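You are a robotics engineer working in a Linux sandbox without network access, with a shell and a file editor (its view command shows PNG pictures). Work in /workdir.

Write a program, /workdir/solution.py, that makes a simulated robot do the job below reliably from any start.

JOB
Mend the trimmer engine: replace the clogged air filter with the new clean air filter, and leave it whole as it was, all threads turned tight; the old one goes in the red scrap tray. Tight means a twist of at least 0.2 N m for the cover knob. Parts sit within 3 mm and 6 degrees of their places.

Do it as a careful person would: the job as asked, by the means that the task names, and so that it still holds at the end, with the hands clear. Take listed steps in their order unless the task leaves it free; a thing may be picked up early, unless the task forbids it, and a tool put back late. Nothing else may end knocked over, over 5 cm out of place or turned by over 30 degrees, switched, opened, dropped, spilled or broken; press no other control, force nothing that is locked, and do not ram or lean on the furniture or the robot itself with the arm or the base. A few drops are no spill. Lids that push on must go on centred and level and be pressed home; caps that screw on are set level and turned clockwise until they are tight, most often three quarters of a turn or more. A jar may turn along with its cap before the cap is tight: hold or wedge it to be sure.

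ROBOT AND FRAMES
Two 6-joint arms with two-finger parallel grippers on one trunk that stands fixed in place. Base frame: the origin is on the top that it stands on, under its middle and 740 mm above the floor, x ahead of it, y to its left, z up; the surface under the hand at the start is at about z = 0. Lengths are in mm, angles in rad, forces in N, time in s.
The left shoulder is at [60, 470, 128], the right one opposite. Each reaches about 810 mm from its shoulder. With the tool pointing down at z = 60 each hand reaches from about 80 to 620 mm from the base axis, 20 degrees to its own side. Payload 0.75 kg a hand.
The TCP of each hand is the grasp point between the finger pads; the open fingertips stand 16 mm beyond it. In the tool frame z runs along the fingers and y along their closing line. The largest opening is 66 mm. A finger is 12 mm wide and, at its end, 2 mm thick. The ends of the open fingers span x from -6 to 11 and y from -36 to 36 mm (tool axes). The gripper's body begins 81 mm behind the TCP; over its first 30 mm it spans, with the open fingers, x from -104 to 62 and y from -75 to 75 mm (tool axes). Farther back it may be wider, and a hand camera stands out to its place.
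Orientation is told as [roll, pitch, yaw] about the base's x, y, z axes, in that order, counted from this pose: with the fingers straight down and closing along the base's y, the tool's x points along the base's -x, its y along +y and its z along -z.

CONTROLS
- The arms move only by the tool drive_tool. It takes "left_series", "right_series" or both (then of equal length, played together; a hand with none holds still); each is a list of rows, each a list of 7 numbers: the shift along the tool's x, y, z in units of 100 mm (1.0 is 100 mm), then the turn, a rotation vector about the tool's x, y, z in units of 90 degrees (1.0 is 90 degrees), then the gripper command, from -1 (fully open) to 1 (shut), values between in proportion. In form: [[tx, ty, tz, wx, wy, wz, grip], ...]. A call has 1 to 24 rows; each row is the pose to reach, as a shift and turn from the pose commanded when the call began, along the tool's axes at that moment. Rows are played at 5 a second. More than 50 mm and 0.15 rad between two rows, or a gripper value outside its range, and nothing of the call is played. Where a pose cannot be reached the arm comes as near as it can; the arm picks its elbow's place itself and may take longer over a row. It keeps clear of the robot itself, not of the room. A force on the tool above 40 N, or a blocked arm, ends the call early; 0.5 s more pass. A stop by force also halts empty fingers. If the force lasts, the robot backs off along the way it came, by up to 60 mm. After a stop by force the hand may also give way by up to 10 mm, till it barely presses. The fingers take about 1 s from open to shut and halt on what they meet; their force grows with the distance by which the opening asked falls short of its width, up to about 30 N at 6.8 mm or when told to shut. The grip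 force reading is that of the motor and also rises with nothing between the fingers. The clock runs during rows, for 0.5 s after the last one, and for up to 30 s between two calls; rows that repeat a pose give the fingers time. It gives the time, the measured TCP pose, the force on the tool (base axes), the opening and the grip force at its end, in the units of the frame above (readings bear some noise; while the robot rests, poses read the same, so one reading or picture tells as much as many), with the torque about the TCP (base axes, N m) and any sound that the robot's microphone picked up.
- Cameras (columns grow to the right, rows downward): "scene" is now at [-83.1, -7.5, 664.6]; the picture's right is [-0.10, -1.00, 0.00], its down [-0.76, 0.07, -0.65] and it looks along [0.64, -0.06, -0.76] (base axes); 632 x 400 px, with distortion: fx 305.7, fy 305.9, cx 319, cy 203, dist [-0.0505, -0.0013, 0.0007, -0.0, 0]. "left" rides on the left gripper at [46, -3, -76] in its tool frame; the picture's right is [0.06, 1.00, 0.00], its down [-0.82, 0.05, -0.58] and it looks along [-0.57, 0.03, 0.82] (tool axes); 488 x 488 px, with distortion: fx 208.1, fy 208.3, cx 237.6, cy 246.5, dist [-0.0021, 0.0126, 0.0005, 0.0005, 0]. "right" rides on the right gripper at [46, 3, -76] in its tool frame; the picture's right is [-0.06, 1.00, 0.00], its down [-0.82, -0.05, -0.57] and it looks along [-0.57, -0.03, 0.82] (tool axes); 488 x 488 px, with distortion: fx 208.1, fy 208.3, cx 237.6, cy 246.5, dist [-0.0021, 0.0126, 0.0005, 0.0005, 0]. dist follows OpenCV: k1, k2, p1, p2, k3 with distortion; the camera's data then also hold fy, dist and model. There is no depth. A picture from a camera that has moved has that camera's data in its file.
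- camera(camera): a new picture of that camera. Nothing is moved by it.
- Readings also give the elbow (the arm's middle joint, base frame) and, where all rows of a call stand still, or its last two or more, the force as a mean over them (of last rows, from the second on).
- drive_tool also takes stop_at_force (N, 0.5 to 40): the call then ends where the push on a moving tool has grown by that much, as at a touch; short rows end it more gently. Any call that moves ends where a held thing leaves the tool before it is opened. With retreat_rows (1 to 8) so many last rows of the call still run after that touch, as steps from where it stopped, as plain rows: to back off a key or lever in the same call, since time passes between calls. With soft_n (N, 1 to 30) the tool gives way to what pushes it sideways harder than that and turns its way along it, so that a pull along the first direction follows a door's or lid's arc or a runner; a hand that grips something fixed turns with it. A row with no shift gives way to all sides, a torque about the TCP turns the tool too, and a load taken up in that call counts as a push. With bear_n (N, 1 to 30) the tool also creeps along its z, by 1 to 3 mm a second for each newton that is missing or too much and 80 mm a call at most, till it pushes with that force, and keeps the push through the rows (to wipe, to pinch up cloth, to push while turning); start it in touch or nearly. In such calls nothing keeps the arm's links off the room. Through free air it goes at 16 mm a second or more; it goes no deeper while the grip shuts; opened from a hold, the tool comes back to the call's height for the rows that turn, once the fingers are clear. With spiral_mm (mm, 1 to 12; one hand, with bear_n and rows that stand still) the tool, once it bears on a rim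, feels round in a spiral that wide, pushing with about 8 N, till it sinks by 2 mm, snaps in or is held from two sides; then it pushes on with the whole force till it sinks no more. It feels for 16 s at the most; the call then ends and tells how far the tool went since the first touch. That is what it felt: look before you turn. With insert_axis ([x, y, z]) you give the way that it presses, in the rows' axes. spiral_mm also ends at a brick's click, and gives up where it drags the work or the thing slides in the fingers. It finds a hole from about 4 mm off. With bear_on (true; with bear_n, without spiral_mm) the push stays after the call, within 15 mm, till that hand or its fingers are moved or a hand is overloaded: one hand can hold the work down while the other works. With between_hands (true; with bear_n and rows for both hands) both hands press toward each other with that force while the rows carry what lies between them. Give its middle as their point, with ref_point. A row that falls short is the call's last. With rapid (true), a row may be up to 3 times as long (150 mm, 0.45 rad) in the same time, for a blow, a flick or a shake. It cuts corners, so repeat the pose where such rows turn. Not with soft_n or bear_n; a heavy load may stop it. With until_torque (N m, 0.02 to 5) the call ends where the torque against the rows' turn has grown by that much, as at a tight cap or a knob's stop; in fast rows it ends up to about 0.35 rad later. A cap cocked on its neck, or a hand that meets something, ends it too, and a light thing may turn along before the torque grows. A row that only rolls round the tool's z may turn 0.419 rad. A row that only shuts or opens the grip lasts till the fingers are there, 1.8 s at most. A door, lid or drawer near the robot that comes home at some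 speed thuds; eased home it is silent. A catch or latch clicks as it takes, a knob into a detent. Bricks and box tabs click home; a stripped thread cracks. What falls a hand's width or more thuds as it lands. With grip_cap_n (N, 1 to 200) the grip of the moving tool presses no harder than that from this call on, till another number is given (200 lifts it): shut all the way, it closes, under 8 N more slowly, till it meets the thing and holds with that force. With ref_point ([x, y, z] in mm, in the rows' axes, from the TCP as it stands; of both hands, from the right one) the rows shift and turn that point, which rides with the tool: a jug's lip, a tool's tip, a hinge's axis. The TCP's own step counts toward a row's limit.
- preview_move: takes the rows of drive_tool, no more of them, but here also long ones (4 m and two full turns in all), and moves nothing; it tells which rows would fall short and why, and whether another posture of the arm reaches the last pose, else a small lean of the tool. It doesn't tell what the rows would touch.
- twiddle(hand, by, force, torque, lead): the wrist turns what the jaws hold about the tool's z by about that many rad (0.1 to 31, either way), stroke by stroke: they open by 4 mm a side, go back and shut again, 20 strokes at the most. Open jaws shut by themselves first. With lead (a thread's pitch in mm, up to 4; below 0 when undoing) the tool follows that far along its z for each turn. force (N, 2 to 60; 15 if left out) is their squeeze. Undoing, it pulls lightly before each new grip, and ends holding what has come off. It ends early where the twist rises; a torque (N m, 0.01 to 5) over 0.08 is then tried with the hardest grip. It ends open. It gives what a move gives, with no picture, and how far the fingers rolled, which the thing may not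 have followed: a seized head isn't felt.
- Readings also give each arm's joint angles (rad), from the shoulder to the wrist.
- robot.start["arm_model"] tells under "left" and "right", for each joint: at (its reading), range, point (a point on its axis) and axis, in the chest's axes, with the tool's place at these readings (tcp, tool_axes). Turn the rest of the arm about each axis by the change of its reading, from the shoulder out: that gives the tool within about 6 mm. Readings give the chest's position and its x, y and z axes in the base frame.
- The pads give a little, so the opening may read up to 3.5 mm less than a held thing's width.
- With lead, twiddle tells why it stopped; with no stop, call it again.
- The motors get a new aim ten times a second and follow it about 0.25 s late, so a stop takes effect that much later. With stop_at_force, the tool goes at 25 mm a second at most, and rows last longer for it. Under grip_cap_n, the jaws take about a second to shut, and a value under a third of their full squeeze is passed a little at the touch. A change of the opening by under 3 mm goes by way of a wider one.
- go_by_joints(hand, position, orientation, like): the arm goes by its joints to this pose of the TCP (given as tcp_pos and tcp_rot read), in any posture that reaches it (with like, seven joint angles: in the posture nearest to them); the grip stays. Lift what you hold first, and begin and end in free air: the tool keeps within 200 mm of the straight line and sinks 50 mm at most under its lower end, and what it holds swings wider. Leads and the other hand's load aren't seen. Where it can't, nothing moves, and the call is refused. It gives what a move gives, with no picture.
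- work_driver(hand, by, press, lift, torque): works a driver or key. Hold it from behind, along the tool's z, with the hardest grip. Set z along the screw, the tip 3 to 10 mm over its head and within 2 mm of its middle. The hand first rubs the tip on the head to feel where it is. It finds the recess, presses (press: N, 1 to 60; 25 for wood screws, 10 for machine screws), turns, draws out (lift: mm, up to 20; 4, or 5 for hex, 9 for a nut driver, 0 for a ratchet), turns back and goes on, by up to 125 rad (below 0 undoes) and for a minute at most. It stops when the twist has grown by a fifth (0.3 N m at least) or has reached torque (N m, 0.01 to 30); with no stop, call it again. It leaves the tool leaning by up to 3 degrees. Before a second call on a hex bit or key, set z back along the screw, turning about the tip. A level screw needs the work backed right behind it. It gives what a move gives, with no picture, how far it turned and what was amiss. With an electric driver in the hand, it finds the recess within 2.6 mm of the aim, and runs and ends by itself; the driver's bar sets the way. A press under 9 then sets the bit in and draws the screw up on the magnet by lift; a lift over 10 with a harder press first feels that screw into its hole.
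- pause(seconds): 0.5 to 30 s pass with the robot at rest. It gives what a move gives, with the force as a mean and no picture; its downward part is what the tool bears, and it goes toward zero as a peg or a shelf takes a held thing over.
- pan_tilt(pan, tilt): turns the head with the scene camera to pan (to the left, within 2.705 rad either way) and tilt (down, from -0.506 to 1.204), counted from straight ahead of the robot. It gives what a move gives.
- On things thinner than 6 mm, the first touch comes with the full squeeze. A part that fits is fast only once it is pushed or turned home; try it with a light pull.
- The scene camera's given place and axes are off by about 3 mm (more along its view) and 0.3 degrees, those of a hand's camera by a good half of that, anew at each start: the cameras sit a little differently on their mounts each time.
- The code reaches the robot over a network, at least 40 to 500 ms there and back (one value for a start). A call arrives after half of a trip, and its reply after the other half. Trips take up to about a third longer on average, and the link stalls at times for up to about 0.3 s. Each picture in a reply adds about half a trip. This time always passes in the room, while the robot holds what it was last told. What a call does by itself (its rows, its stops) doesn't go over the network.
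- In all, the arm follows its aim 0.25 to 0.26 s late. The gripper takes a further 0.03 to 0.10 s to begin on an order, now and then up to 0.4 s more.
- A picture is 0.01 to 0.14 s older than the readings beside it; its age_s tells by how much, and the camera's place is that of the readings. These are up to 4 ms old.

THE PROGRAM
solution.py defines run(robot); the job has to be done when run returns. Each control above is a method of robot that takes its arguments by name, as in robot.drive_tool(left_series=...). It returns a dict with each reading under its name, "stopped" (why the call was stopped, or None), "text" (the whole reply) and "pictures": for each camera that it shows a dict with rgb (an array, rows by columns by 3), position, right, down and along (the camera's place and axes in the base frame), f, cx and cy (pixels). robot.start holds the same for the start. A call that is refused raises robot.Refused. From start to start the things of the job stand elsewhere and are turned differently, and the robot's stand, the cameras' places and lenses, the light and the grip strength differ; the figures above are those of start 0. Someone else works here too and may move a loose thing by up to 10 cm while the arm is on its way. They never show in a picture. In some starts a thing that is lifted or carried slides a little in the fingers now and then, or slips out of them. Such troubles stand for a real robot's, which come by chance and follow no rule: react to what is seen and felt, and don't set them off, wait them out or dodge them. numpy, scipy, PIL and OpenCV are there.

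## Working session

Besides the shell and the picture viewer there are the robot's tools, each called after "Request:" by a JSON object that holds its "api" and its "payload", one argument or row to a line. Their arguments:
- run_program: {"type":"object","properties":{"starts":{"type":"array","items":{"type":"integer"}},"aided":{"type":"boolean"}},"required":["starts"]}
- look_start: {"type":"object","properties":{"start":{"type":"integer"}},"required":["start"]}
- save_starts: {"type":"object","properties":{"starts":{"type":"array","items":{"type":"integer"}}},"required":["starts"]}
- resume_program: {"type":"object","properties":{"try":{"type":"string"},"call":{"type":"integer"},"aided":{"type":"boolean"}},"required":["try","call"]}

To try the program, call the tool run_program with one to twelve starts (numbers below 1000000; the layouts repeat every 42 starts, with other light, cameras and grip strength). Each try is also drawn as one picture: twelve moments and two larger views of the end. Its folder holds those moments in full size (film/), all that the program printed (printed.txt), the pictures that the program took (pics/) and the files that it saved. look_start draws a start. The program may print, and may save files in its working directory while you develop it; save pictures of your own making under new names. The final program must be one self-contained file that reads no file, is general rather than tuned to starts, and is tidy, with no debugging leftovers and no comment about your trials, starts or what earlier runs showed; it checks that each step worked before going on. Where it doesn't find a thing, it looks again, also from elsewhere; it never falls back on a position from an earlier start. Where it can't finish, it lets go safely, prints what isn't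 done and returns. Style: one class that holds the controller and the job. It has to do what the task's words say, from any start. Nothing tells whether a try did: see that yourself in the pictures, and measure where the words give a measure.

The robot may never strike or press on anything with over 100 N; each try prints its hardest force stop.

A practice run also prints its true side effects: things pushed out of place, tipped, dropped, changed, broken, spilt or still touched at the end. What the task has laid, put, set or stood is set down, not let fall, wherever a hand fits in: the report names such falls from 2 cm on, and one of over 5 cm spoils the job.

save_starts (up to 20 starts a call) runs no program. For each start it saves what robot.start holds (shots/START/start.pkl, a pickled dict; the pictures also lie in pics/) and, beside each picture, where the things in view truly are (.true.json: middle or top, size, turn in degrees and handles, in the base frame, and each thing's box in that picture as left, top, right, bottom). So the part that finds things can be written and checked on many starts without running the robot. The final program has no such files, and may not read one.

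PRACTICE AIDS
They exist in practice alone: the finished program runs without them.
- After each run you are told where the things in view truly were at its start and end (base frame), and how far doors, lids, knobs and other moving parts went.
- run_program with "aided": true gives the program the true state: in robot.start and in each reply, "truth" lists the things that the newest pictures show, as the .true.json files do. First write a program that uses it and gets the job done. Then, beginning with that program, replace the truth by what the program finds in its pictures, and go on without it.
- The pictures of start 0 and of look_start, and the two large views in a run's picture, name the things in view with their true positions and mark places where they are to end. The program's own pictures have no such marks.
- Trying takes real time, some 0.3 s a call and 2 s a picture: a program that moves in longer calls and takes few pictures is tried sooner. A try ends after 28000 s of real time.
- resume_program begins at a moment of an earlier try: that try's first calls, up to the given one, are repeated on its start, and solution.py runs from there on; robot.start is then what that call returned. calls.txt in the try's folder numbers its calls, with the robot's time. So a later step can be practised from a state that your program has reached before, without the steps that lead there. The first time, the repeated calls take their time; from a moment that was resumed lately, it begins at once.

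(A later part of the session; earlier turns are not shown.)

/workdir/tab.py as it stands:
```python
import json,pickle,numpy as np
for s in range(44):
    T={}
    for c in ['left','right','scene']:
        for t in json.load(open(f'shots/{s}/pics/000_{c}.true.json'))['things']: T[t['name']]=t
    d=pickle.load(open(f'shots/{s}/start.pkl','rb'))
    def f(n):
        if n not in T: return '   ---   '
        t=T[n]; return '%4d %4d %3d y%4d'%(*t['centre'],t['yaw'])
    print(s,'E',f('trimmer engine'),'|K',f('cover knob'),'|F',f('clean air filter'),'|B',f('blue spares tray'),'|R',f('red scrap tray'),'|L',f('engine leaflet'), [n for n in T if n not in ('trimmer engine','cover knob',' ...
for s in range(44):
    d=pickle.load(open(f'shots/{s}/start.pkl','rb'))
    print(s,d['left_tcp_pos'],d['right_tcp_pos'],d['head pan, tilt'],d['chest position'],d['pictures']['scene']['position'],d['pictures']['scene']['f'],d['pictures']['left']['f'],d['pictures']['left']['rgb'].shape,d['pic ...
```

```bash
cd /workdir && cat src/b_vision.py
```

```text
# Pictures

Fit = namedtuple("Fit", "frame support count information")


def camera_pose(picture):
    axes = np.array([picture["right"], picture["down"], picture["along"]], float).T
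    return pose(Rotation.from_matrix(axes).as_matrix(), picture["position"])


def project(picture, points):
    """The pixels of points that are given in the camera's frame."""
    depth = np.maximum(points[..., 2], 1.0)
    x, y = points[..., 0] / depth, points[..., 1] / depth
    k1, k2, p1, p2, k3 = picture["dist"]
    r2 = np.minimum(x * x + y * y, 3.0)
    gain = 1 + r2 * (k1 + r2 * (k2 + r2 * k3))
    u = x * gain + 2 * p1 * x * y + p2 * (r2 + 2 * x * x)
    v = y * gain + p1 * (r2 + 2 * y * y) + 2 * p2 * x * y
    return np.stack([picture["cx"] + picture["f"] * u, picture["cy"] + picture["fy"] * v], -1)


def shadow(picture, frame, boxes, margin=0.0):
    """A mask of the pixels that boxes cover; frame is their pose in the camera's."""
    mask = np.zeros(picture["rgb"].shape[:2], np.uint8)
    for low, high in boxes:
        corners = carry(frame, lattice(low - margin, high + margin, 60))
        corners = corners[corners[:, 2] > 10]
        if len(corners) > 2:
            cv2.fillConvexPoly(mask, cv2.convexHull(project(picture, corners).astype(np.int32)), 1)
    return mask


def finger_mask(picture, mount, opening):
    """A mask of what a hand's camera sees of the hand itself."""
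    mask = np.zeros(picture["rgb"].shape[:2], np.uint8)
    mask[-26:] = 1
    for side in (-1, 1):
        y = side * (opening / 2 + np.array([-1.5, -2, 20]))
        front, back, beside = project(picture, carry(inverse(mount), np.c_[(10, -3, 10), y, (17, 17, 17)]))
        out = (beside - front) / np.linalg.norm(beside - front)
        down = side * np.array([-out[1], out[0]])
        corners = [front, back, back + 300 * down + 75 * out, back + 300 * down + 400 * out,
                   front + 55 * down + 400 * out]
        cv2.fillPoly(mask, [np.int32(corners)], 1)
    return mask


def outline(edges, eye):
    """Where edges lie as seen from this eye: their points, their tangents, and which of them show."""
    points, a, b, radius, kind = edges[:, :3], edges[:, 3:6], edges[:, 6:9], edges[:, 9:10], edges[:, 10]
    tangent = np.cross(a, b)
    view = eye - points
    view -= tangent * np.sum(view * tangent, 1, keepdims=True)
    distance = np.linalg.norm(view, axis=1, keepdims=True)
    view /= distance
    normal = np.cross(tangent, view)
    normal *= np.where(np.sum(normal * (a + b), 1, keepdims=True) < 0, -1, 1)
    sine = np.minimum(radius / distance, 0.9)
    normal = normal * np.sqrt(1 - sine ** 2) + view * sine
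    facing_a, facing_b = np.sum(view * a, 1), np.sum(view * b, 1)
    shows = (np.sum(normal * a, 1) >= 0) & (np.sum(normal * b, 1) >= 0)
    shows |= (kind == CREASE) & (np.minimum(facing_a, facing_b) > 0.12)
    return points + radius * normal, tangent, np.where(kind >= MARK, facing_a > 0.1, shows)


def hidden(points, eye, solids):
    """Which points lie behind one of these boxes."""
    way = eye - points
    way = np.where(np.abs(way) < 1e-9, 1e-9, way)
    a, b = (solids[:, None, 0] + 0.05 - points) / way, (solids[:, None, 1] - 0.05 - points) / way
    enter, leave = np.minimum(a, b).max(2), np.maximum(a, b).min(2)
    return ((enter < leave) & (leave > 1e-3) & (enter < 1)).any(0)


def sight(picture, model, frame, mask=None):
    """The visible edge samples of a shape: their kinds, points, pixels and normals in the picture."""
    eye = inverse(frame)[:3, 3]
    points, tangent, shows = outline(model.edges, eye)
    seen = carry(frame, points)
    pixels = project(picture, seen)
    height, width = picture["rgb"].shape[:2]
    index = np.flatnonzero(shows & (seen[:, 2] > 20) & (pixels > 3).all(1) & (pixels < (width - 4, height - 4)).all(1))
    if mask is not None:
        index = index[mask[pixels[index, 1].astype(int), pixels[index, 0].astype(int)] == 0]
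    index = index[~hidden(points[index], eye, model.solids)]
    along = project(picture, carry(frame, points[index] + 0.5 * tangent[index])) - pixels[index]
    length = np.linalg.norm(along, axis=1, keepdims=True) + 1e-9
    keep = length[:, 0] * seen[index, 2] > 0.12 * picture["f"]
    index = index[keep]
    return model.edges[index, 10], points[index], pixels[index], (along[:, ::-1] * (-1, 1) / length)[keep]


def pixel_slopes(picture, frame, points):
    """How the pixels of these points move with each element of a twist of the frame."""
    moves = np.concatenate([np.eye(3)[:, None] + 0 * points, np.cross(np.eye(3)[:, None], points) / 100])
    slopes = project(picture, carry(frame, points + 0.1 * moves)) - project(picture, carry(frame, points))
    return slopes * np.repeat([10, 1000], 3)[:, None, None]


def steps_across(image, kinds, pixels, normals, reach):
    """Offsets and strengths of the four clearest colour steps, or bright crests, along each normal."""
    span = np.arange(-reach - 1, reach + 1.01, 0.5)
    profile = 0
    for shift in (-1.5, 0, 1.5):
        at = ((pixels + shift * normals[:, ::-1] * (-1, 1))[:, None] + span[:, None] * normals[:, None])
        profile = profile + cv2.remap(image, at.astype(np.float32), None, cv2.INTER_CUBIC,
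                                      borderMode=cv2.BORDER_REPLICATE) / 3
    light = np.pad(profile.mean(2), ((0, 0), (2, 2)), "edge")
    crest = 1.5 * np.maximum(light[:, 3:-3] - (light[:, :-6] + light[:, 6:]) / 2, 0)
    signal = np.where(kinds[:, None] == CREST, crest, np.linalg.norm(profile[:, 2:] - profile[:, :-2], axis=2))
    before, here, after = signal[:, :-2], signal[:, 1:-1], signal[:, 2:]
    strongest = cv2.dilate(signal, np.ones((1, 11), np.uint8))[:, 1:-1]
    peaks = np.where((here >= before) & (here > after) & (here > 0.5 * strongest), here, 0)
    offsets = span[2:-2] + 0.25 * (before - after) / np.minimum(before - 2 * here + after, -1e-6)
    best = np.argsort(-peaks, 1)[:, :4]
    return np.take_along_axis(offsets, best, 1), np.take_along_axis(peaks, best, 1)


def fit_edges(picture, model, prior, spread, mask=None, start=np.zeros(6), widths=(3, 2, 1.3, 0.9, 0.7)):
    """Lays a shape's edges onto the picture.

    prior is its expected pose in the camera's frame and spread the covariance of a twist from
    there. The fit's support is the share of the edge samples that found their edge.
    """
    image, stiffness, twist = picture["rgb"].astype(np.float32), np.linalg.inv(spread), start
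    for width in widths:
        kinds, points, pixels, normals = sight(picture, model, prior @ nudge(twist), mask)
        if len(points) < 10:
            return Fit(prior, 0.0, 0, np.zeros((6, 6)))
        offsets, strengths = steps_across(image, kinds, pixels, normals, int(2 * width + 2))
        slopes = np.sum(pixel_slopes(picture, prior @ nudge(twist), points) * normals, 2).T
        clear = strengths ** 2 / (strengths ** 2 + 10.0 ** 2)
        change = np.zeros(6)
        for _ in range(4):
            weights = clear * np.exp(-(offsets - (slopes @ change)[:, None]) ** 2 / (2 * width ** 2))
            weights /= (weights.sum(1, keepdims=True) + 0.15) * (2 * width) ** 2
            information = slopes.T @ (slopes * weights.sum(1)[:, None])
            change = np.linalg.solve(information + stiffness, slopes.T @ (weights * offsets).sum(1) - stiffness @ twist)
        twist = twist + change
    support = (clear * np.exp(-(offsets - (slopes @ change)[:, None]) ** 2 / 2)).max(1).mean()
    return Fit(prior @ nudge(twist), support, len(points), information)


def grain(picture, blur, mask=None):
    """The run of the edges near each pixel, as a complex number at twice their normal's angle."""
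    image = cv2.GaussianBlur(picture["rgb"].astype(np.float32), (0, 0), 0.7)
    gx, gy = cv2.Sobel(image, -1, 1, 0, scale=0.25), cv2.Sobel(image, -1, 0, 1, scale=0.25)
    xx, yy, xy = (gx * gx).sum(2), (gy * gy).sum(2), (gx * gy).sum(2)
    field = np.dstack([xx - yy, 2 * xy]) / (xx + yy + 14.0 ** 2)[..., None]
    if mask is not None:
        field[mask > 0] = 0
    field = cv2.GaussianBlur(field, (0, 0), blur)
    field = field[..., 0] + 1j * field[..., 1]
    field /= np.abs(field) + 1.0 / blur
    field[[0, -1]] = field[:, [0, -1]] = 0
    return field


def agreement(picture, field, model, frame, twists):
    """How well a shape's edges run with the picture's, for small twists from a pose."""
    _, points, pixels, normals = sight(picture, model, frame)
    if len(points) < 10:
        return np.zeros(len(twists))
    pick = np.linspace(0, len(points) - 1, min(200, len(points))).astype(int)
    slopes = pixel_slopes(picture, frame, points[pick]).reshape(6, -1)
    at = (twists @ slopes + pixels[pick].ravel() + 0.5).astype(np.int32)
    columns, rows = at[:, 0::2].clip(0, field.shape[1] - 1), at[:, 1::2].clip(0, field.shape[0] - 1)
    return (field[rows, columns] @ (normals[pick, 0] - 1j * normals[pick, 1]) ** 2).real / (len(pick) + 10)


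def track(picture, model, prior, spread, mask=None):
    """Like fit_edges, for a pose that may be many pixels off."""
    chance, root = np.random.default_rng(0), np.linalg.cholesky(spread)
    draws = 1.3 * chance.normal(size=(3000, 6))
    for blur, scatter in ((5, 0.5), (3, 0.3), (2, 0.15), (1.5, 0)):
        scores = agreement(picture, grain(picture, blur, mask), model, prior, draws @ root.T)
        draws = np.repeat(draws[np.argsort(0.002 * (draws ** 2).sum(1) - scores)[:50]], 40, 0)
        draws += scatter * chance.normal(size=draws.shape)
    starts = [np.zeros(6), *draws[:1200:400] @ root.T]
    fits = [fit_edges(picture, model, prior, spread, mask, start) for start in starts]
    return max(fits, key=lambda fit: fit.support - 0.002 * strain(prior, fit.frame, spread))


def match(picture, part, prior, spread, mask):
    """Like track, for a part whose lobes or pleats may lie in several ways."""
    rough = twist_of(inverse(prior) @ track(picture, part.shape, prior, spread, mask).frame)
    fits = [fit_edges(picture, guise, prior, spread, mask, rough + np.r_[shift * EY, 0, 0, 0], (1.5, 1, 0.7))
            for guise, shift in part.guises]
    return max(fits, key=lambda fit: fit.support - 0.002 * strain(prior, fit.frame, spread))


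def strain(prior, frame, spread):
    """The squared distance of a pose from the expected one, in standard deviations."""
    twist = twist_of(inverse(prior) @ frame)
    return twist @ np.linalg.solve(spread, twist)


def scan(picture, camera, model, centre, extent, yaws, mask=None, keep=4):
    """The likeliest upright poses of a shape with its origin in a level rectangle."""
    field, to_camera, found = grain(picture, 2.0, mask), inverse(camera), []
    counts = np.ceil(np.divide(extent, carry(to_camera, centre)[2].clip(200) / 10)).astype(int)
    tile = np.divide(extent, counts)
    for i, j in product(*[np.arange(1 - count, count, 2) for count in counts]):
        middle = centre + np.r_[tile * (i, j), 0]
        step = 3.5 * carry(to_camera, middle)[2] / picture["f"]
        if step > 0.8:
            shifts = lattice((*-tile, 0), (*tile, 0), step)
            for yaw in yaws:
                twists = np.c_[shifts @ turn(yaw * EZ), 0 * shifts]
                scores = agreement(picture, field, model, to_camera @ upright(*middle, yaw), twists)
                found.append((scores.max(), upright(*middle + shifts[np.argmax(scores)], yaw)))
    chosen = []
    for _, frame in sorted(found, key=lambda item: -item[0]):
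        if len(chosen) < keep and all(np.linalg.norm(frame[:3, 3] - other[:3, 3]) > 10 for other in chosen):
            chosen.append(frame)
    return chosen


def spot_fits(picture, camera, model, centre, extent, yaws, mask=None, keep=4):
    """The fits of a shape at the likeliest of its upright poses, best first."""
    spread = variances(12, 12, 3, 0.006, 0.006, 0.15)
    fits = [fit_edges(picture, model, inverse(camera) @ frame, spread, mask)
            for frame in scan(picture, camera, model, np.array(centre, float), extent, yaws, mask, keep)]
    return sorted(fits, key=lambda fit: -fit.support)


def colours(picture, frame, points, mask=None):
    """The colours at points of a frame that is given in the camera's, and which of them are in sight."""
    seen = carry(frame, points)
    at = project(picture, seen).astype(np.float32).reshape(len(points), -1, 2)
    clear = np.ones(picture["rgb"].shape[:2], np.uint8) if mask is None else 1 - mask
    known = (cv2.remap(clear, at, None, cv2.INTER_NEAREST) > 0).reshape(seen.shape[:-1]) & (seen[..., 2] > 30)
    return cv2.remap(picture["rgb"], at, None, cv2.INTER_LINEAR).reshape(seen.shape).astype(np.float32), known


def tint(picture, frame, half, mask=None):
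    """The middling shares of red, green and blue on a level rectangle round a frame's origin."""
    values, known = colours(picture, frame, lattice((-half[0], -half[1], 0), (*half, 0), max(half) / 8), mask)
    if not known.any():
        return np.ones(3) / 3
    return np.median((values[known] + 3) / (values[known] + 3).sum(1, keepdims=True), 0)


def filter_places(picture, camera, mask):
    """Places that look like the clean filter from afar, a dark dot on a pale block: (score, pose), best first."""
    xs, ys = np.arange(60, 620, 1.5), np.arange(-520, 520, 1.5)
    points = np.stack(np.meshgrid(xs, ys, [24.0], indexing="ij"), -1)[:, :, 0]
    view, known = colours(picture, inverse(camera), points, mask)
    light, colour = cv2.GaussianBlur(np.log(view.mean(2) + 10), (0, 0), 2.3), cv2.GaussianBlur(view, (0, 0), 6)
    around = [np.roll(light, (round(10 * np.cos(a)), round(10 * np.sin(a))), (0, 1)) for a in np.arange(8) * np.pi / 4]
    dot = np.where(known & (np.ptp(colour, axis=2) < 0.33 * (colour.max(2) + 10)), np.sort(around, 0)[1] - light, 0)
    peaks = np.argwhere((dot == cv2.dilate(dot, np.ones((13, 13)))) & (dot > 0.08))
    field, shifts, places = grain(picture, 1.3, mask), lattice((-3, -3, 0), (3, 3, 0), 3), []
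    for i, j in peaks[np.argsort(-dot[tuple(peaks.T)])][:80]:
        frames = [inverse(camera) @ upright(xs[i], ys[j], 24, yaw) for yaw in np.arange(16) * np.pi / 16]
        scores = [agreement(picture, field, FAR_FILTER, frame, np.c_[shifts, 0 * shifts]).max() for frame in frames]
        fit = fit_edges(picture, FAR_FILTER, frames[np.argmax(scores)], variances(3, 3, 2, 0.01, 0.01, 0.1), mask,
                        widths=(1.5, 1, 0.7))
        places.append((max(scores) + fit.support / 2, camera @ fit.frame))
    return sorted(places, key=lambda place: -place[0])
```

```bash
cd /workdir && cat src/z_debug.py src/x1.py build.sh res.py; cat mock.py; ls runs; python3 tab.py | head -50
```

```text
import pickle, time, traceback
np.set_printoptions(precision=1, suppress=True, linewidth=200)


class Debug(Mechanic):
    VERBOSE = 1

    def __init__(self, robot):
        self.snaps = {}
        self.n, self.log, self.traces, self.truth, self.depth = 0, [], [], {}, 0
        super().__init__(robot)

    def call(self, control, **arguments):
        out = super().call(control, **arguments)
        self.n += 1
        self.log.append((self.n, control, arguments, {k: v for k, v in out.items() if k not in ("pictures", "arm_model")}))
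        if control == "camera":
            self.truth = {t["name"]: t for t in out.get("truth", [])}
        extra = [l for l in out["text"].split("\n") if l and not l.startswith(("right", "chest", "head", "left", "time", "truth"))]
        if control != "camera" and (extra or out["stopped"]):
            print("    !", self.n, [e[:130] for e in extra] or out["stopped"][:130])
        return out

    def drive(self, side, tools, **options):
        stopped = super().drive(side, tools, **options)
        if self.VERBOSE:
            e = self.frame(side)[:3, 3] - tools[-1][:3, 3]
            a = np.degrees(twist_of(inverse(tools[-1]) @ self.frame(side))[3:])
            r = self.readings
            print(f"    d{self.n} t{r['time']:.0f} {side[0]} to", tools[-1][:3, 3].round(0), "err", e, a, "F", r[side + "_wrist_force"], "w", r[side + "_width"], "n", len(tools), "STOP" if stopped else "")
        return stopped

    def spin(self, side, angle, *a, **options):
        stopped = super().spin(side, angle, *a, **options)
        r = self.readings
        print(f"    s{self.n} t{r['time']:.0f} spin {angle:.2f} F", r[side + "_wrist_force"], "M", r[side + "_moment"], "w", r[side + "_width"], "j6", r[side + "_joint angles"][6], "STOP" if stopped else "")
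        return stopped

    def trace(self, side, name, picture, mask, prior, spread, fit):
        model = self.engine_model() if name == "engine" else None
        self.traces.append(dict(n=self.n, side=side, name=name, mask=np.packbits(mask), prior=prior, spread=spread, fit=tuple(fit), model=model and tuple(model), owner=self.owner.get(name)))
        t = twist_of(inverse(prior) @ fit.frame)
        print(f"    p{self.n} {name}/{self.owner.get(name, '')} sup {fit.support:.2f} n {fit.count} strain {strain(prior, fit.frame, spread):.0f}", t[:3], np.degrees(t[3:]))

    def look(self, side, *names):
        seen = super().look(side, *names)
        out = []
        for name in seen:
            if name in PARTS and self.owner[name] != "table":
                f = inverse(self.frame("engine")) @ self.frame(name)
                if np.hypot(*f[:2, 3]) < 15:
                    out += [name, f[:3, 3] - PARTS[name].seat * EZ, np.degrees(twist_of(upright(yaw=-heading(f)) @ f)[3:5]), "yaw %.1f" % np.degrees(heading(f))]
                if self.owner[name] in SIDES:
                    w = self.within[name]
                    out += ["inhand", w[:3, 3], np.degrees(w[:2, 2])]
        for key, t in self.truth.items():
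            for name, tag in (("knob", "cover knob"), ("cover", "filter cover"), ("old", "clogged air filter"), ("new", "clean air filter")):
                if key == tag and name in seen:
                    out += ["T", name, t["centre"], t["yaw"], t.get("tilt"), "est", carry(self.frame(name), (0, 0, -PARTS[name].height / 2))]
            if key == "trimmer engine" and "engine" in seen:
                out += ["TE", t["centre"][:2], t["yaw"]]
        if out:
            print("      =", *out)
        return seen


def _announce(method):
    def wrapper(self, *a, **k):
        print(f"[{method.__name__} {' '.join(x for x in a if isinstance(x, str))}] n={self.n} t={self.readings['time']:.0f}")
        t0 = time.process_time()
        out = method(self, *a, **k)
        if method.__name__ in ("plan", "stroke"):
            print("   ->", [(x if not isinstance(x, np.ndarray) else (x[:3, 3].round().tolist(), round(np.degrees(heading(x))), x[:2, 2].round(2).tolist())) for x in out], "%.1fs" % (time.process_time() - t0))
        return out
    return wrapper


for _name in "survey visit plan stroke reach_for lift_off set_down thread_on undo_knob start_knob tighten_knob search recover".split():
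    setattr(Debug, _name, _announce(getattr(Mechanic, _name)))


RESUME = None


def _steps(self):
    def wrap(index, step):
        def go():
            self.snaps[self.n] = pickle.dumps({**{k: v for k, v in self.__dict__.items() if k not in ("robot", "log", "traces", "snaps", "readings")}, "first": index, "chain": {k: tuple(v) for k, v in self.chain.items()}})
            print(f"STEP {index} at n={self.n}")
            step()
        return go
    return [(title, wrap(i, step)) for i, (title, step) in enumerate(Mechanic.steps(self))][getattr(self, "first", 0):]


Debug.steps = _steps


def run(robot):
    if RESUME:
        import base64, zlib
        m = Debug.__new__(Debug)
        m.__dict__.update(pickle.loads(zlib.decompress(base64.b64decode(RESUME))), robot=robot, readings=robot.start, log=[], traces=[], snaps={})
        m.chain = {k: Chain(*v) for k, v in m.chain.items()}
        m.scenery = [(f, TRAY_BULK if len(b) == 1 else LEAFLET_BULK) for f, b in m.scenery]
    else:
        m = Debug(robot)
    try:
        m.mend()
    finally:
        print("END t", m.readings["time"], "calls", m.n, "offsets", (1000 * m.state[:6]).round(), m.state[6:9], (1000 * m.state[9:15]).round(), m.state[15:18])
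        pickle.dump(dict(log=m.log, traces=m.traces, mount=m.mount, snaps=m.snaps), open("log.pkl", "wb"))


def tighten_knob(self):
    side, lean, low, high = self.stroke()
    part = PARTS["knob"]
    for _ in range(14):
        self.spin(side, high - low)
        height = self.centre_on_knob(side, lean, high)
        self.close_on(side, "knob")
        if self.spin(side, low - high, *((0.4,) if height > 1.5 else (0.23,)), until_torque=0.12):
            break
        self.fingers(side, part.width + 18)
    self.look(side, "knob")
    for i in range(24):
        if self.readings["left_joint angles"][6] < -2.7:
            break
        self.spin(side, -0.05)
        if i % 3 == 2:
            self.look(side, "knob")
        if abs(self.readings["left_moment"][2]) > 0.9:
            break
    self.fingers(side, part.width + 18)
    self.rise(side, 30)
    self.look(side, "knob")
Debug.tighten_knob = tighten_knob
#!/bin/bash
# build.sh [final | extra files...]
cd /workdir
if [ "$1" = final ]; then cat src/a_head.py src/b_vision.py src/c_arm.py src/d_job.py > solution.py
else cat src/a_head.py src/b_vision.py src/c_arm.py src/d_job.py src/z_debug.py "$@" > solution.py; fi
python3 -m py_compile solution.py && wc -l solution.py
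# res.py RUN n : writes src/r.py with that snapshot
import sys,pickle,glob,zlib,base64
L=pickle.load(open(glob.glob(f'/workdir/runs/{sys.argv[1]}*/log.pkl')[0],'rb'))
print(list(L['snaps']))
if len(sys.argv)>2: open('/workdir/src/r.py','w').write('\n\nRESUME = %r\n'%base64.b64encode(zlib.compress(L['snaps'][int(sys.argv[2])])))
# kinematic mock: perfect arm, perfect sight; tests planning and the flow only
exec(''.join(open(f'src/{n}.py').read() for n in('a_head','b_vision','c_arm','d_job')))
import pickle,sys,time; from kin import truth
np.set_printoptions(precision=1,suppress=True,linewidth=200)
def leaf(c):
    C=camera_pose(c); return C@spot_fits(c,C,LEAFLET,(450,0,0),(150,500),np.radians(np.arange(-125,-54,5)))[0].frame
class Robot:
    class Refused(Exception): pass
    def __init__(s,n):
        s.start=pickle.load(open(f'shots/{n}/start.pkl','rb')); s.r=dict(s.start); s.t=0; s.calls=0; s.worst=(99,None); s.m=None
        s.ch={h:chain_of(s.start['arm_model'][h],s.start['chest position']) for h in SIDES}; s.q={h:np.array(s.start[h+'_joint angles'])[JOINTS] for h in SIDES}; s.c=dict(s.q)
    def drive_tool(s,**k):
        h='left' if 'left_series' in k else 'right'; rows=np.array(k[h+'_series']); assert 1<=len(rows)<=24
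        C=forward(s.ch[h],s.c[h])[0]; prev=C; stop=None; m=s.m; tools=[]
        for r in rows:
            G=C@nudge(np.r_[r[:3]*100,r[3:6]*np.pi/2]); t=twist_of(inverse(prev)@G); prev=G
            assert np.linalg.norm(t[:3])<50 and (np.linalg.norm(t[3:])<.15 or (abs(r[:5]).max()==0 and abs(t[5])<.419)),t
            s.c[h]=solve(s.ch[h],G,s.c[h]); e=twist_of(inverse(G)@forward(s.ch[h],s.c[h])[0]); c=s.c[h]
            if abs(e[:3]).max()>.5 or c[2]<.22 or c[2]>3.05 or c[4]>2.15 or abs(c[5])>2.85 or c[1]>1.2 or abs(c[3])>2.5 or c[4]<.15: print('   LIMIT',h,(c*10),e[:3],G[:3,3])
            s.q[h]=s.q[h].clip(c-STICKING,c+STICKING); s.t+=.2; tools.append(forward(s.ch[h],s.q[h])[0])
            n=m.held(h)
            if n and 'stop_at_force' in k:
                f=tools[-1]@m.within[n]; on=np.hypot(*(f[:2,3]-m.frame('engine')[:2,3]))<10
                if f[2,3]<((SEAT+PARTS[n].seat+7*(n=='knob')) if on else PARTS[n].height+m.floor(f)): stop='force'; s.c[h]=s.q[h]; break
        tools=np.array(tools)
        if m.scenery:
            near=np.hypot(*(tools[:,:2,3]-m.frame('engine')[:2,3]).T)<25
            if (~near).any():
                O=[o for o in m.obstacles(*PARTS) if o[1] is not TRAY_BULK]; n=m.held(h); body=HAND if not n else np.vstack([HAND,carry(m.within[n],lattice(*bulk_of(PARTS[n])[0]))])
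                cl=clearance(tools[~near],m.shoulder[h],O,body); 
                if cl.min()<s.worst[0]: s.worst=(round(float(cl.min())),h,n,tools[~near][cl.argmin(),:3,3].round())
        s.t+=.8; s.calls+=1; T=forward(s.ch[h],s.q[h])[0]; w=33*(1-rows[-1,6])
        if w==0: w=PARTS[m.held(h) or m.target].width
        q=np.zeros(7); q[JOINTS]=s.q[h]
        s.r=dict(s.r,**{h+'_tcp_pos':T[:3,3],h+'_tcp_rot':Rotation.from_matrix((T@DOWN)[:3,:3]).as_euler('xyz'),h+'_joint angles':q,h+'_width':w,'stopped':stop,'time':s.t}); return s.r
class Mock(Mechanic):
    def __init__(s,n):
        r=Robot(n); r.m=s; super().__init__(r); s.T=truth(n); s.turned=0; s.pics=0; s.notes=[]
    def take_stock(s):
        for h in SIDES: s.rest(h); s.mount[h]=np.eye(4)
        T=s.T; U=lambda n,z:upright(*T[n]['centre'][:2],z,np.radians(T[n]['yaw']))
        s.suppose('engine',U('cover knob',SEAT)); s.suppose('tray',U('red scrap tray',0) if 'red scrap tray' in T else upright(270,-280))
        s.scenery=[(U('blue spares tray',0),TRAY_BULK),(U('engine leaflet',0)@upright(0,-96.5) if 'engine leaflet' in T else leaf(s.robot.start['pictures']['scene']),LEAFLET_BULK)]
        s.suppose('new',U('clean air filter',22)); s.visit('new',s.frame('new'))
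    def look(s,side,*names): s.pics+=1; return {'engine',*names,s.held(side)}
    def close_on(s,side,name): s.target=name; super().close_on(side,name)
    def knob_is_loose(s,side):
        if s.owner['knob']!='engine': return False
        s.turned+=s.last; return s.turned>8
    def spin(s,side,a,*x,**k): s.last=a; return super().spin(side,a,*x,**k)
    def tighten_knob(s): pass
    def plan(s,name,*a,**k):
        t=time.time(); o=super().plan(name,*a,**k); s.notes.append(f"{name[0]}{o[0][0].upper()}{'' if np.hypot(*o[1][:2,2])<.05 else '%.2f'%np.hypot(*o[1][:2,2])}>{o[2][0,3]:.0f},{o[2][1,3]:.0f}"+(f'({time.time()-t:.0f}s)' if time.time()-t>2 else '')); return o
if __name__=='__main__':
    for n in map(int,sys.argv[1:]):
        m=Mock(n); m.mend(); st=m.stroke(); print(n,st[0][0],st[1],'%.1f'%(st[3]-st[2]),*m.notes,'t%.0f'%m.robot.t,m.pics,m.robot.worst,flush=True)
002_start1
005_start0
006_start0
007_start0
008_start0
009_start0
010_start0
011_start6
012_start10
012_start20
012_start28
012_start39
013_start0
014_start0
014_start6
015_start6
016_start6
017_start6
0 E  261    4  99 y-102 |K  274   56 186 y-102 |F  385  313  15 y -69 |B  385  313   6 y -69 |R  259 -286   6 y -83 |L  529 -269 133 y -90 []
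1 E  277   93  99 y -67 |K  257  142 186 y -67 |F  497  242  11 y  21 |B  345  345   6 y -77 |R  354 -212   6 y-120 |L    ---    []
2 E  178   41  99 y -74 |K  165   92 186 y -74 |F  407  223  11 y 127 |B  278  365   6 y -88 |R  251 -228   6 y -81 |L  510 -218 133 y -95 []
3 E  261   45  99 y -71 |K  246   96 186 y -71 |F  241  352  15 y  65 |B  262  326   6 y -96 |R  311 -262   6 y-107 |L  549 -316 133 y -85 []
4 E  323   33  99 y-116 |K  348   80 186 y-116 |F  354  305  15 y-148 |B  354  319   6 y-104 |R  340 -250   6 y-110 |L  563 -339 133 y -88 []
5 E  207   21  99 y -58 |K  180   67 186 y -58 |F  375  326  15 y -46 |B  394  334   6 y -93 |R  324 -268   6 y -68 |L  547 -302 133 y -91 []
6 E  241  -30  99 y -97 |K  249   22 186 y -97 |F  386  321  15 y -95 |B  386  321   6 y -95 |R  278 -266   6 y -78 |L  519 -203 133 y -90 []
7 E  256   10  99 y-131 |K  293   48 186 y-131 |F  352  304  15 y  47 |B  376  289   6 y-102 |R  248 -259   6 y -98 |L  530 -239 133 y -87 []
8 E  251   36  99 y -50 |K  218   77 186 y -50 |F  210  244  11 y  85 |B  406  382   6 y-100 |R  283 -227   6 y -76 |L  548 -241 133 y -99 []
9 E  217   38  99 y -64 |K  195   86 186 y -64 |F  324  217  11 y  94 |B  259  389   6 y -95 |R  200 -215   6 y-111 |L  494 -273 133 y -92 []
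10 E  238   57  99 y -94 |K  244  109 186 y -94 |F  288  294  15 y-151 |B  299  316   6 y -56 |R  269 -266   6 y -74 |L  541 -248 133 y -89 []
11 E  227   85  99 y -63 |K  204  134 186 y -63 |F  279  371  15 y  18 |B  244  387   6 y -90 |R  331 -236   6 y-122 |L    ---    []
12 E  333  101  99 y -38 |K  292  135 186 y -38 |F  306  302  15 y -84 |B  333  353   6 y -84 |R  213 -195   6 y -71 |L  502 -273 133 y -85 []
13 E  307   38  99 y-157 |K  356   57 186 y-157 |F  319  258  15 y 115 |B  297  274   6 y-118 |R  287 -257   6 y-103 |L  540 -335 133 y -85 []
14 E  157    5  99 y -93 |K  162   57 186 y -93 |F  318   88  11 y  52 |B  330  244   6 y -79 |R  205 -291   6 y -72 |L  512 -353 133 y -96 []
15 E  293   14  99 y -77 |K  283   66 186 y -77 |F  236  206  11 y -67 |B  269  329   6 y -65 |R  326 -237   6 y-115 |L  567 -322 133 y -90 []
16 E  175  -18  99 y -78 |K  166   34 186 y -78 |F  252  244  15 y-172 |B  288  254   6 y -67 |R  221 -319   6 y -71 |L  488 -344 133 y -88 []
17 E  198   32  99 y-104 |K  213   83 186 y-104 |F  377  159  11 y  56 |B  352  335   6 y -96 |R  332 -211   6 y -82 |L  607 -271 133 y -86 []
18 E  300   24  99 y -92 |K  304   77 186 y -92 |F  296  204  11 y -19 |B  332  375   6 y -58 |R  261 -247   6 y -78 |L  525 -271 133 y -92 []
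19 E  215   10  99 y-131 |K  251   49 186 y-131 |F  341  345  15 y-143 |B  333  312   6 y -64 |R  266 -266   6 y -90 |L  556 -205 133 y -97 []
20 E  213   52  99 y-105 |K  229  103 186 y-105 |F  293  329  15 y  40 |B  312  339   6 y -77 |R  271 -208   6 y-103 |L  537 -272 133 y -95 []
21 E  237   38  99 y-101 |K  250   89 186 y-101 |F  387  335  15 y  56 |B  408  332   6 y -81 |R  315 -233   6 y -76 |L  560 -283 133 y -95 []
22 E  258   32  99 y -82 |K  253   85 186 y -82 |F  247  302  15 y -90 |B  287  292   6 y -56 |R  221 -227   6 y-101 |L  506 -288 133 y -93 []
23 E  208    9  99 y -84 |K  204   62 186 y -84 |F  396  310  15 y-149 |B  373  323   6 y-126 |R  318 -243   6 y -76 |L  555 -313 133 y -94 []
24 E  183   78  99 y -94 |K  189  130 186 y -94 |F  280  304  15 y-163 |B  247  316   6 y -85 |R  228 -178   6 y-102 |L  506 -283 133 y -85 []
25 E  158   -6  99 y -90 |K  159   47 186 y -90 |F  302  153  11 y-111 |B  280  319   6 y -73 |R  215 -233   6 y -98 |L  491 -242 133 y -83 []
26 E  247  -39  99 y-102 |K  260   13 186 y-102 |F  280  211  15 y -58 |B  279  251   6 y -56 |R  199 -314   6 y -61 |L  489 -275 133 y -84 []
27 E  181   54  99 y -72 |K  167  105 186 y -72 |F  256  319  15 y -24 |B  275  349   6 y -78 |R  200 -244   6 y-113 |L  484 -249 133 y -93 []
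28 E  236   81  99 y -85 |K  233  134 186 y -85 |F  347  336  15 y -71 |B  347  336   6 y -71 |R  206 -181   6 y -86 |L  529 -224 133 y -91 []
29 E  199   57  99 y-102 |K  212  108 186 y-102 |F  349  286  15 y-126 |B  326  312   6 y -82 |R  272 -299   6 y -83 |L  518 -328 133 y -94 []
30 E  211   48  99 y-133 |K  248   86 186 y-133 |F  251  363  15 y 100 |B  270  338   6 y -73 |R  274 -265   6 y -97 |L  566 -286 133 y -95 []
31 E  202  -35  99 y -56 |K  174   10 186 y -56 |F  393  -71  11 y 176 |B  285  263   6 y -75 |R  266 -345   6 y-114 |L  541 -366 133 y -97 ['blue t-shirt']
32 E  219   37  99 y -49 |K  186   79 186 y -49 |F  333  274  15 y  82 |B  323  296   6 y-103 |R  317 -220   6 y-104 |L  556 -248 133 y -90 []
33 E  270   -7  99 y -63 |K  248   41 186 y -63 |F  250  271  15 y 128 |B  245  300   6 y-106 |R  260 -269   6 y-100 |L  477 -390 133 y -89 []
34 E  263  -13  99 y-115 |K  287   35 186 y-115 |F  257  303  15 y-148 |B  237  288   6 y-126 |R  276 -344   6 y-109 |L  509 -288 133 y -87 []
35 E  319  -42  99 y-141 |K  362  -11 186 y-141 |F  388  213  15 y -40 |B  368  214   6 y -58 |R  278 -359   6 y -74 |L  543 -420 133 y -96 ['blue t-shirt']
36 E  328   16  99 y -69 |K  310   67 186 y -69 |F  166   42  11 y 176 |B  320  278   6 y -63 |R  281 -298   6 y -82 |L  509 -379 133 y -89 []
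37 E  213   32  99 y -61 |K  189   79 186 y -61 |F  315  390  15 y -90 |B  331  367   6 y -80 |R  303 -234   6 y -70 |L  562 -198 133 y -92 []
38 E  242   27  99 y-147 |K  287   54 186 y-147 |F  354  270  15 y  36 |B  334  290   6 y -80 |R  324 -210   6 y-102 |L  543 -246 133 y -88 []
39 E  235    9  99 y -76 |K  224   61 186 y -76 |F  380  349  15 y-177 |B  352  338   6 y-106 |R  243 -252   6 y -87 |L  553 -243 133 y -91 []
40 E  318  115  99 y -43 |K  281  153 186 y -43 |F  219  389  15 y  14 |B  245  368   6 y-111 |R    ---    |L  490 -278 133 y -90 []
41 E  325   47  99 y -90 |K  328  100 186 y -90 |F  176  187  11 y 172 |B  350  379   6 y -66 |R  220 -218   6 y -83 |L  525 -258 133 y -91 []
42 E  261    4  99 y-102 |K  274   56 186 y-102 |F  386  312  15 y -69 |B  386  312   6 y -69 |R  259 -286   6 y -83 |L  528 -269 133 y -90 []
43 E  277   93  99 y -67 |K  257  142 186 y -67 |F  497  242  11 y  21 |B  345  345   6 y -77 |R  354 -212   6 y-120 |L    ---    []
0 [305.8, 177.1, 323.0] [278.4, -77.0, 322.5] [-0.098, 0.867] [0.1, -0.0, 128.2] [-83.1  -7.5 664.6] 305.7 208.1 (488, 488, 3) (400, 632, 3) [60.0, 470.0, 0.0]
1 [285.9, 209.2, 355.3] [300.7, -470.1, 325.3] [-0.185, 0.939] [0.1, -0.1, 128.0] [-87.9 -13.5 659.2] 293.7 208.1 (488, 488, 3) (400, 632, 3) [60.0, 470.0, 0.0]
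2 [304.2, 180.8, 323.2] [300.6, -469.7, 325.0] [0.073, 1.117] [0.0, -0.2, 128.0] [-98.2   4.5 647.1] 352.5 208.1 (488, 488, 3) (400, 632, 3) [60.0, 470.0, 0.0]
3 [315.3, 274.4, 323.8] [300.7, -469.6, 325.0] [-0.016, 0.881] [-0.1, -0.1, 127.9] [-83.5  -1.2 663.4] 307.5 208.1 (488, 488, 3) (400, 632, 3) [60.0, 470.0, 0.0]
4 [291.6, 200.0, 323.3] [270.4, -101.0, 322.6] [-0.145, 0.894] [0.0, -0.0, 128.0] [-84.4 -11.1 661.8] 350.7 208.1 (488, 488, 3) (400, 632, 3) [60.0, 470.0, 0.0]
5 [308.1, 174.0, 323.0] [300.8, -470.0, 325.2] [0.086, 1.101] [0.1, 0.1, 128.0] [-97.1   5.4 648.1] 299.2 208.1 (488, 488, 3) (400, 632, 3) [60.0, 470.0, 0.0]
```

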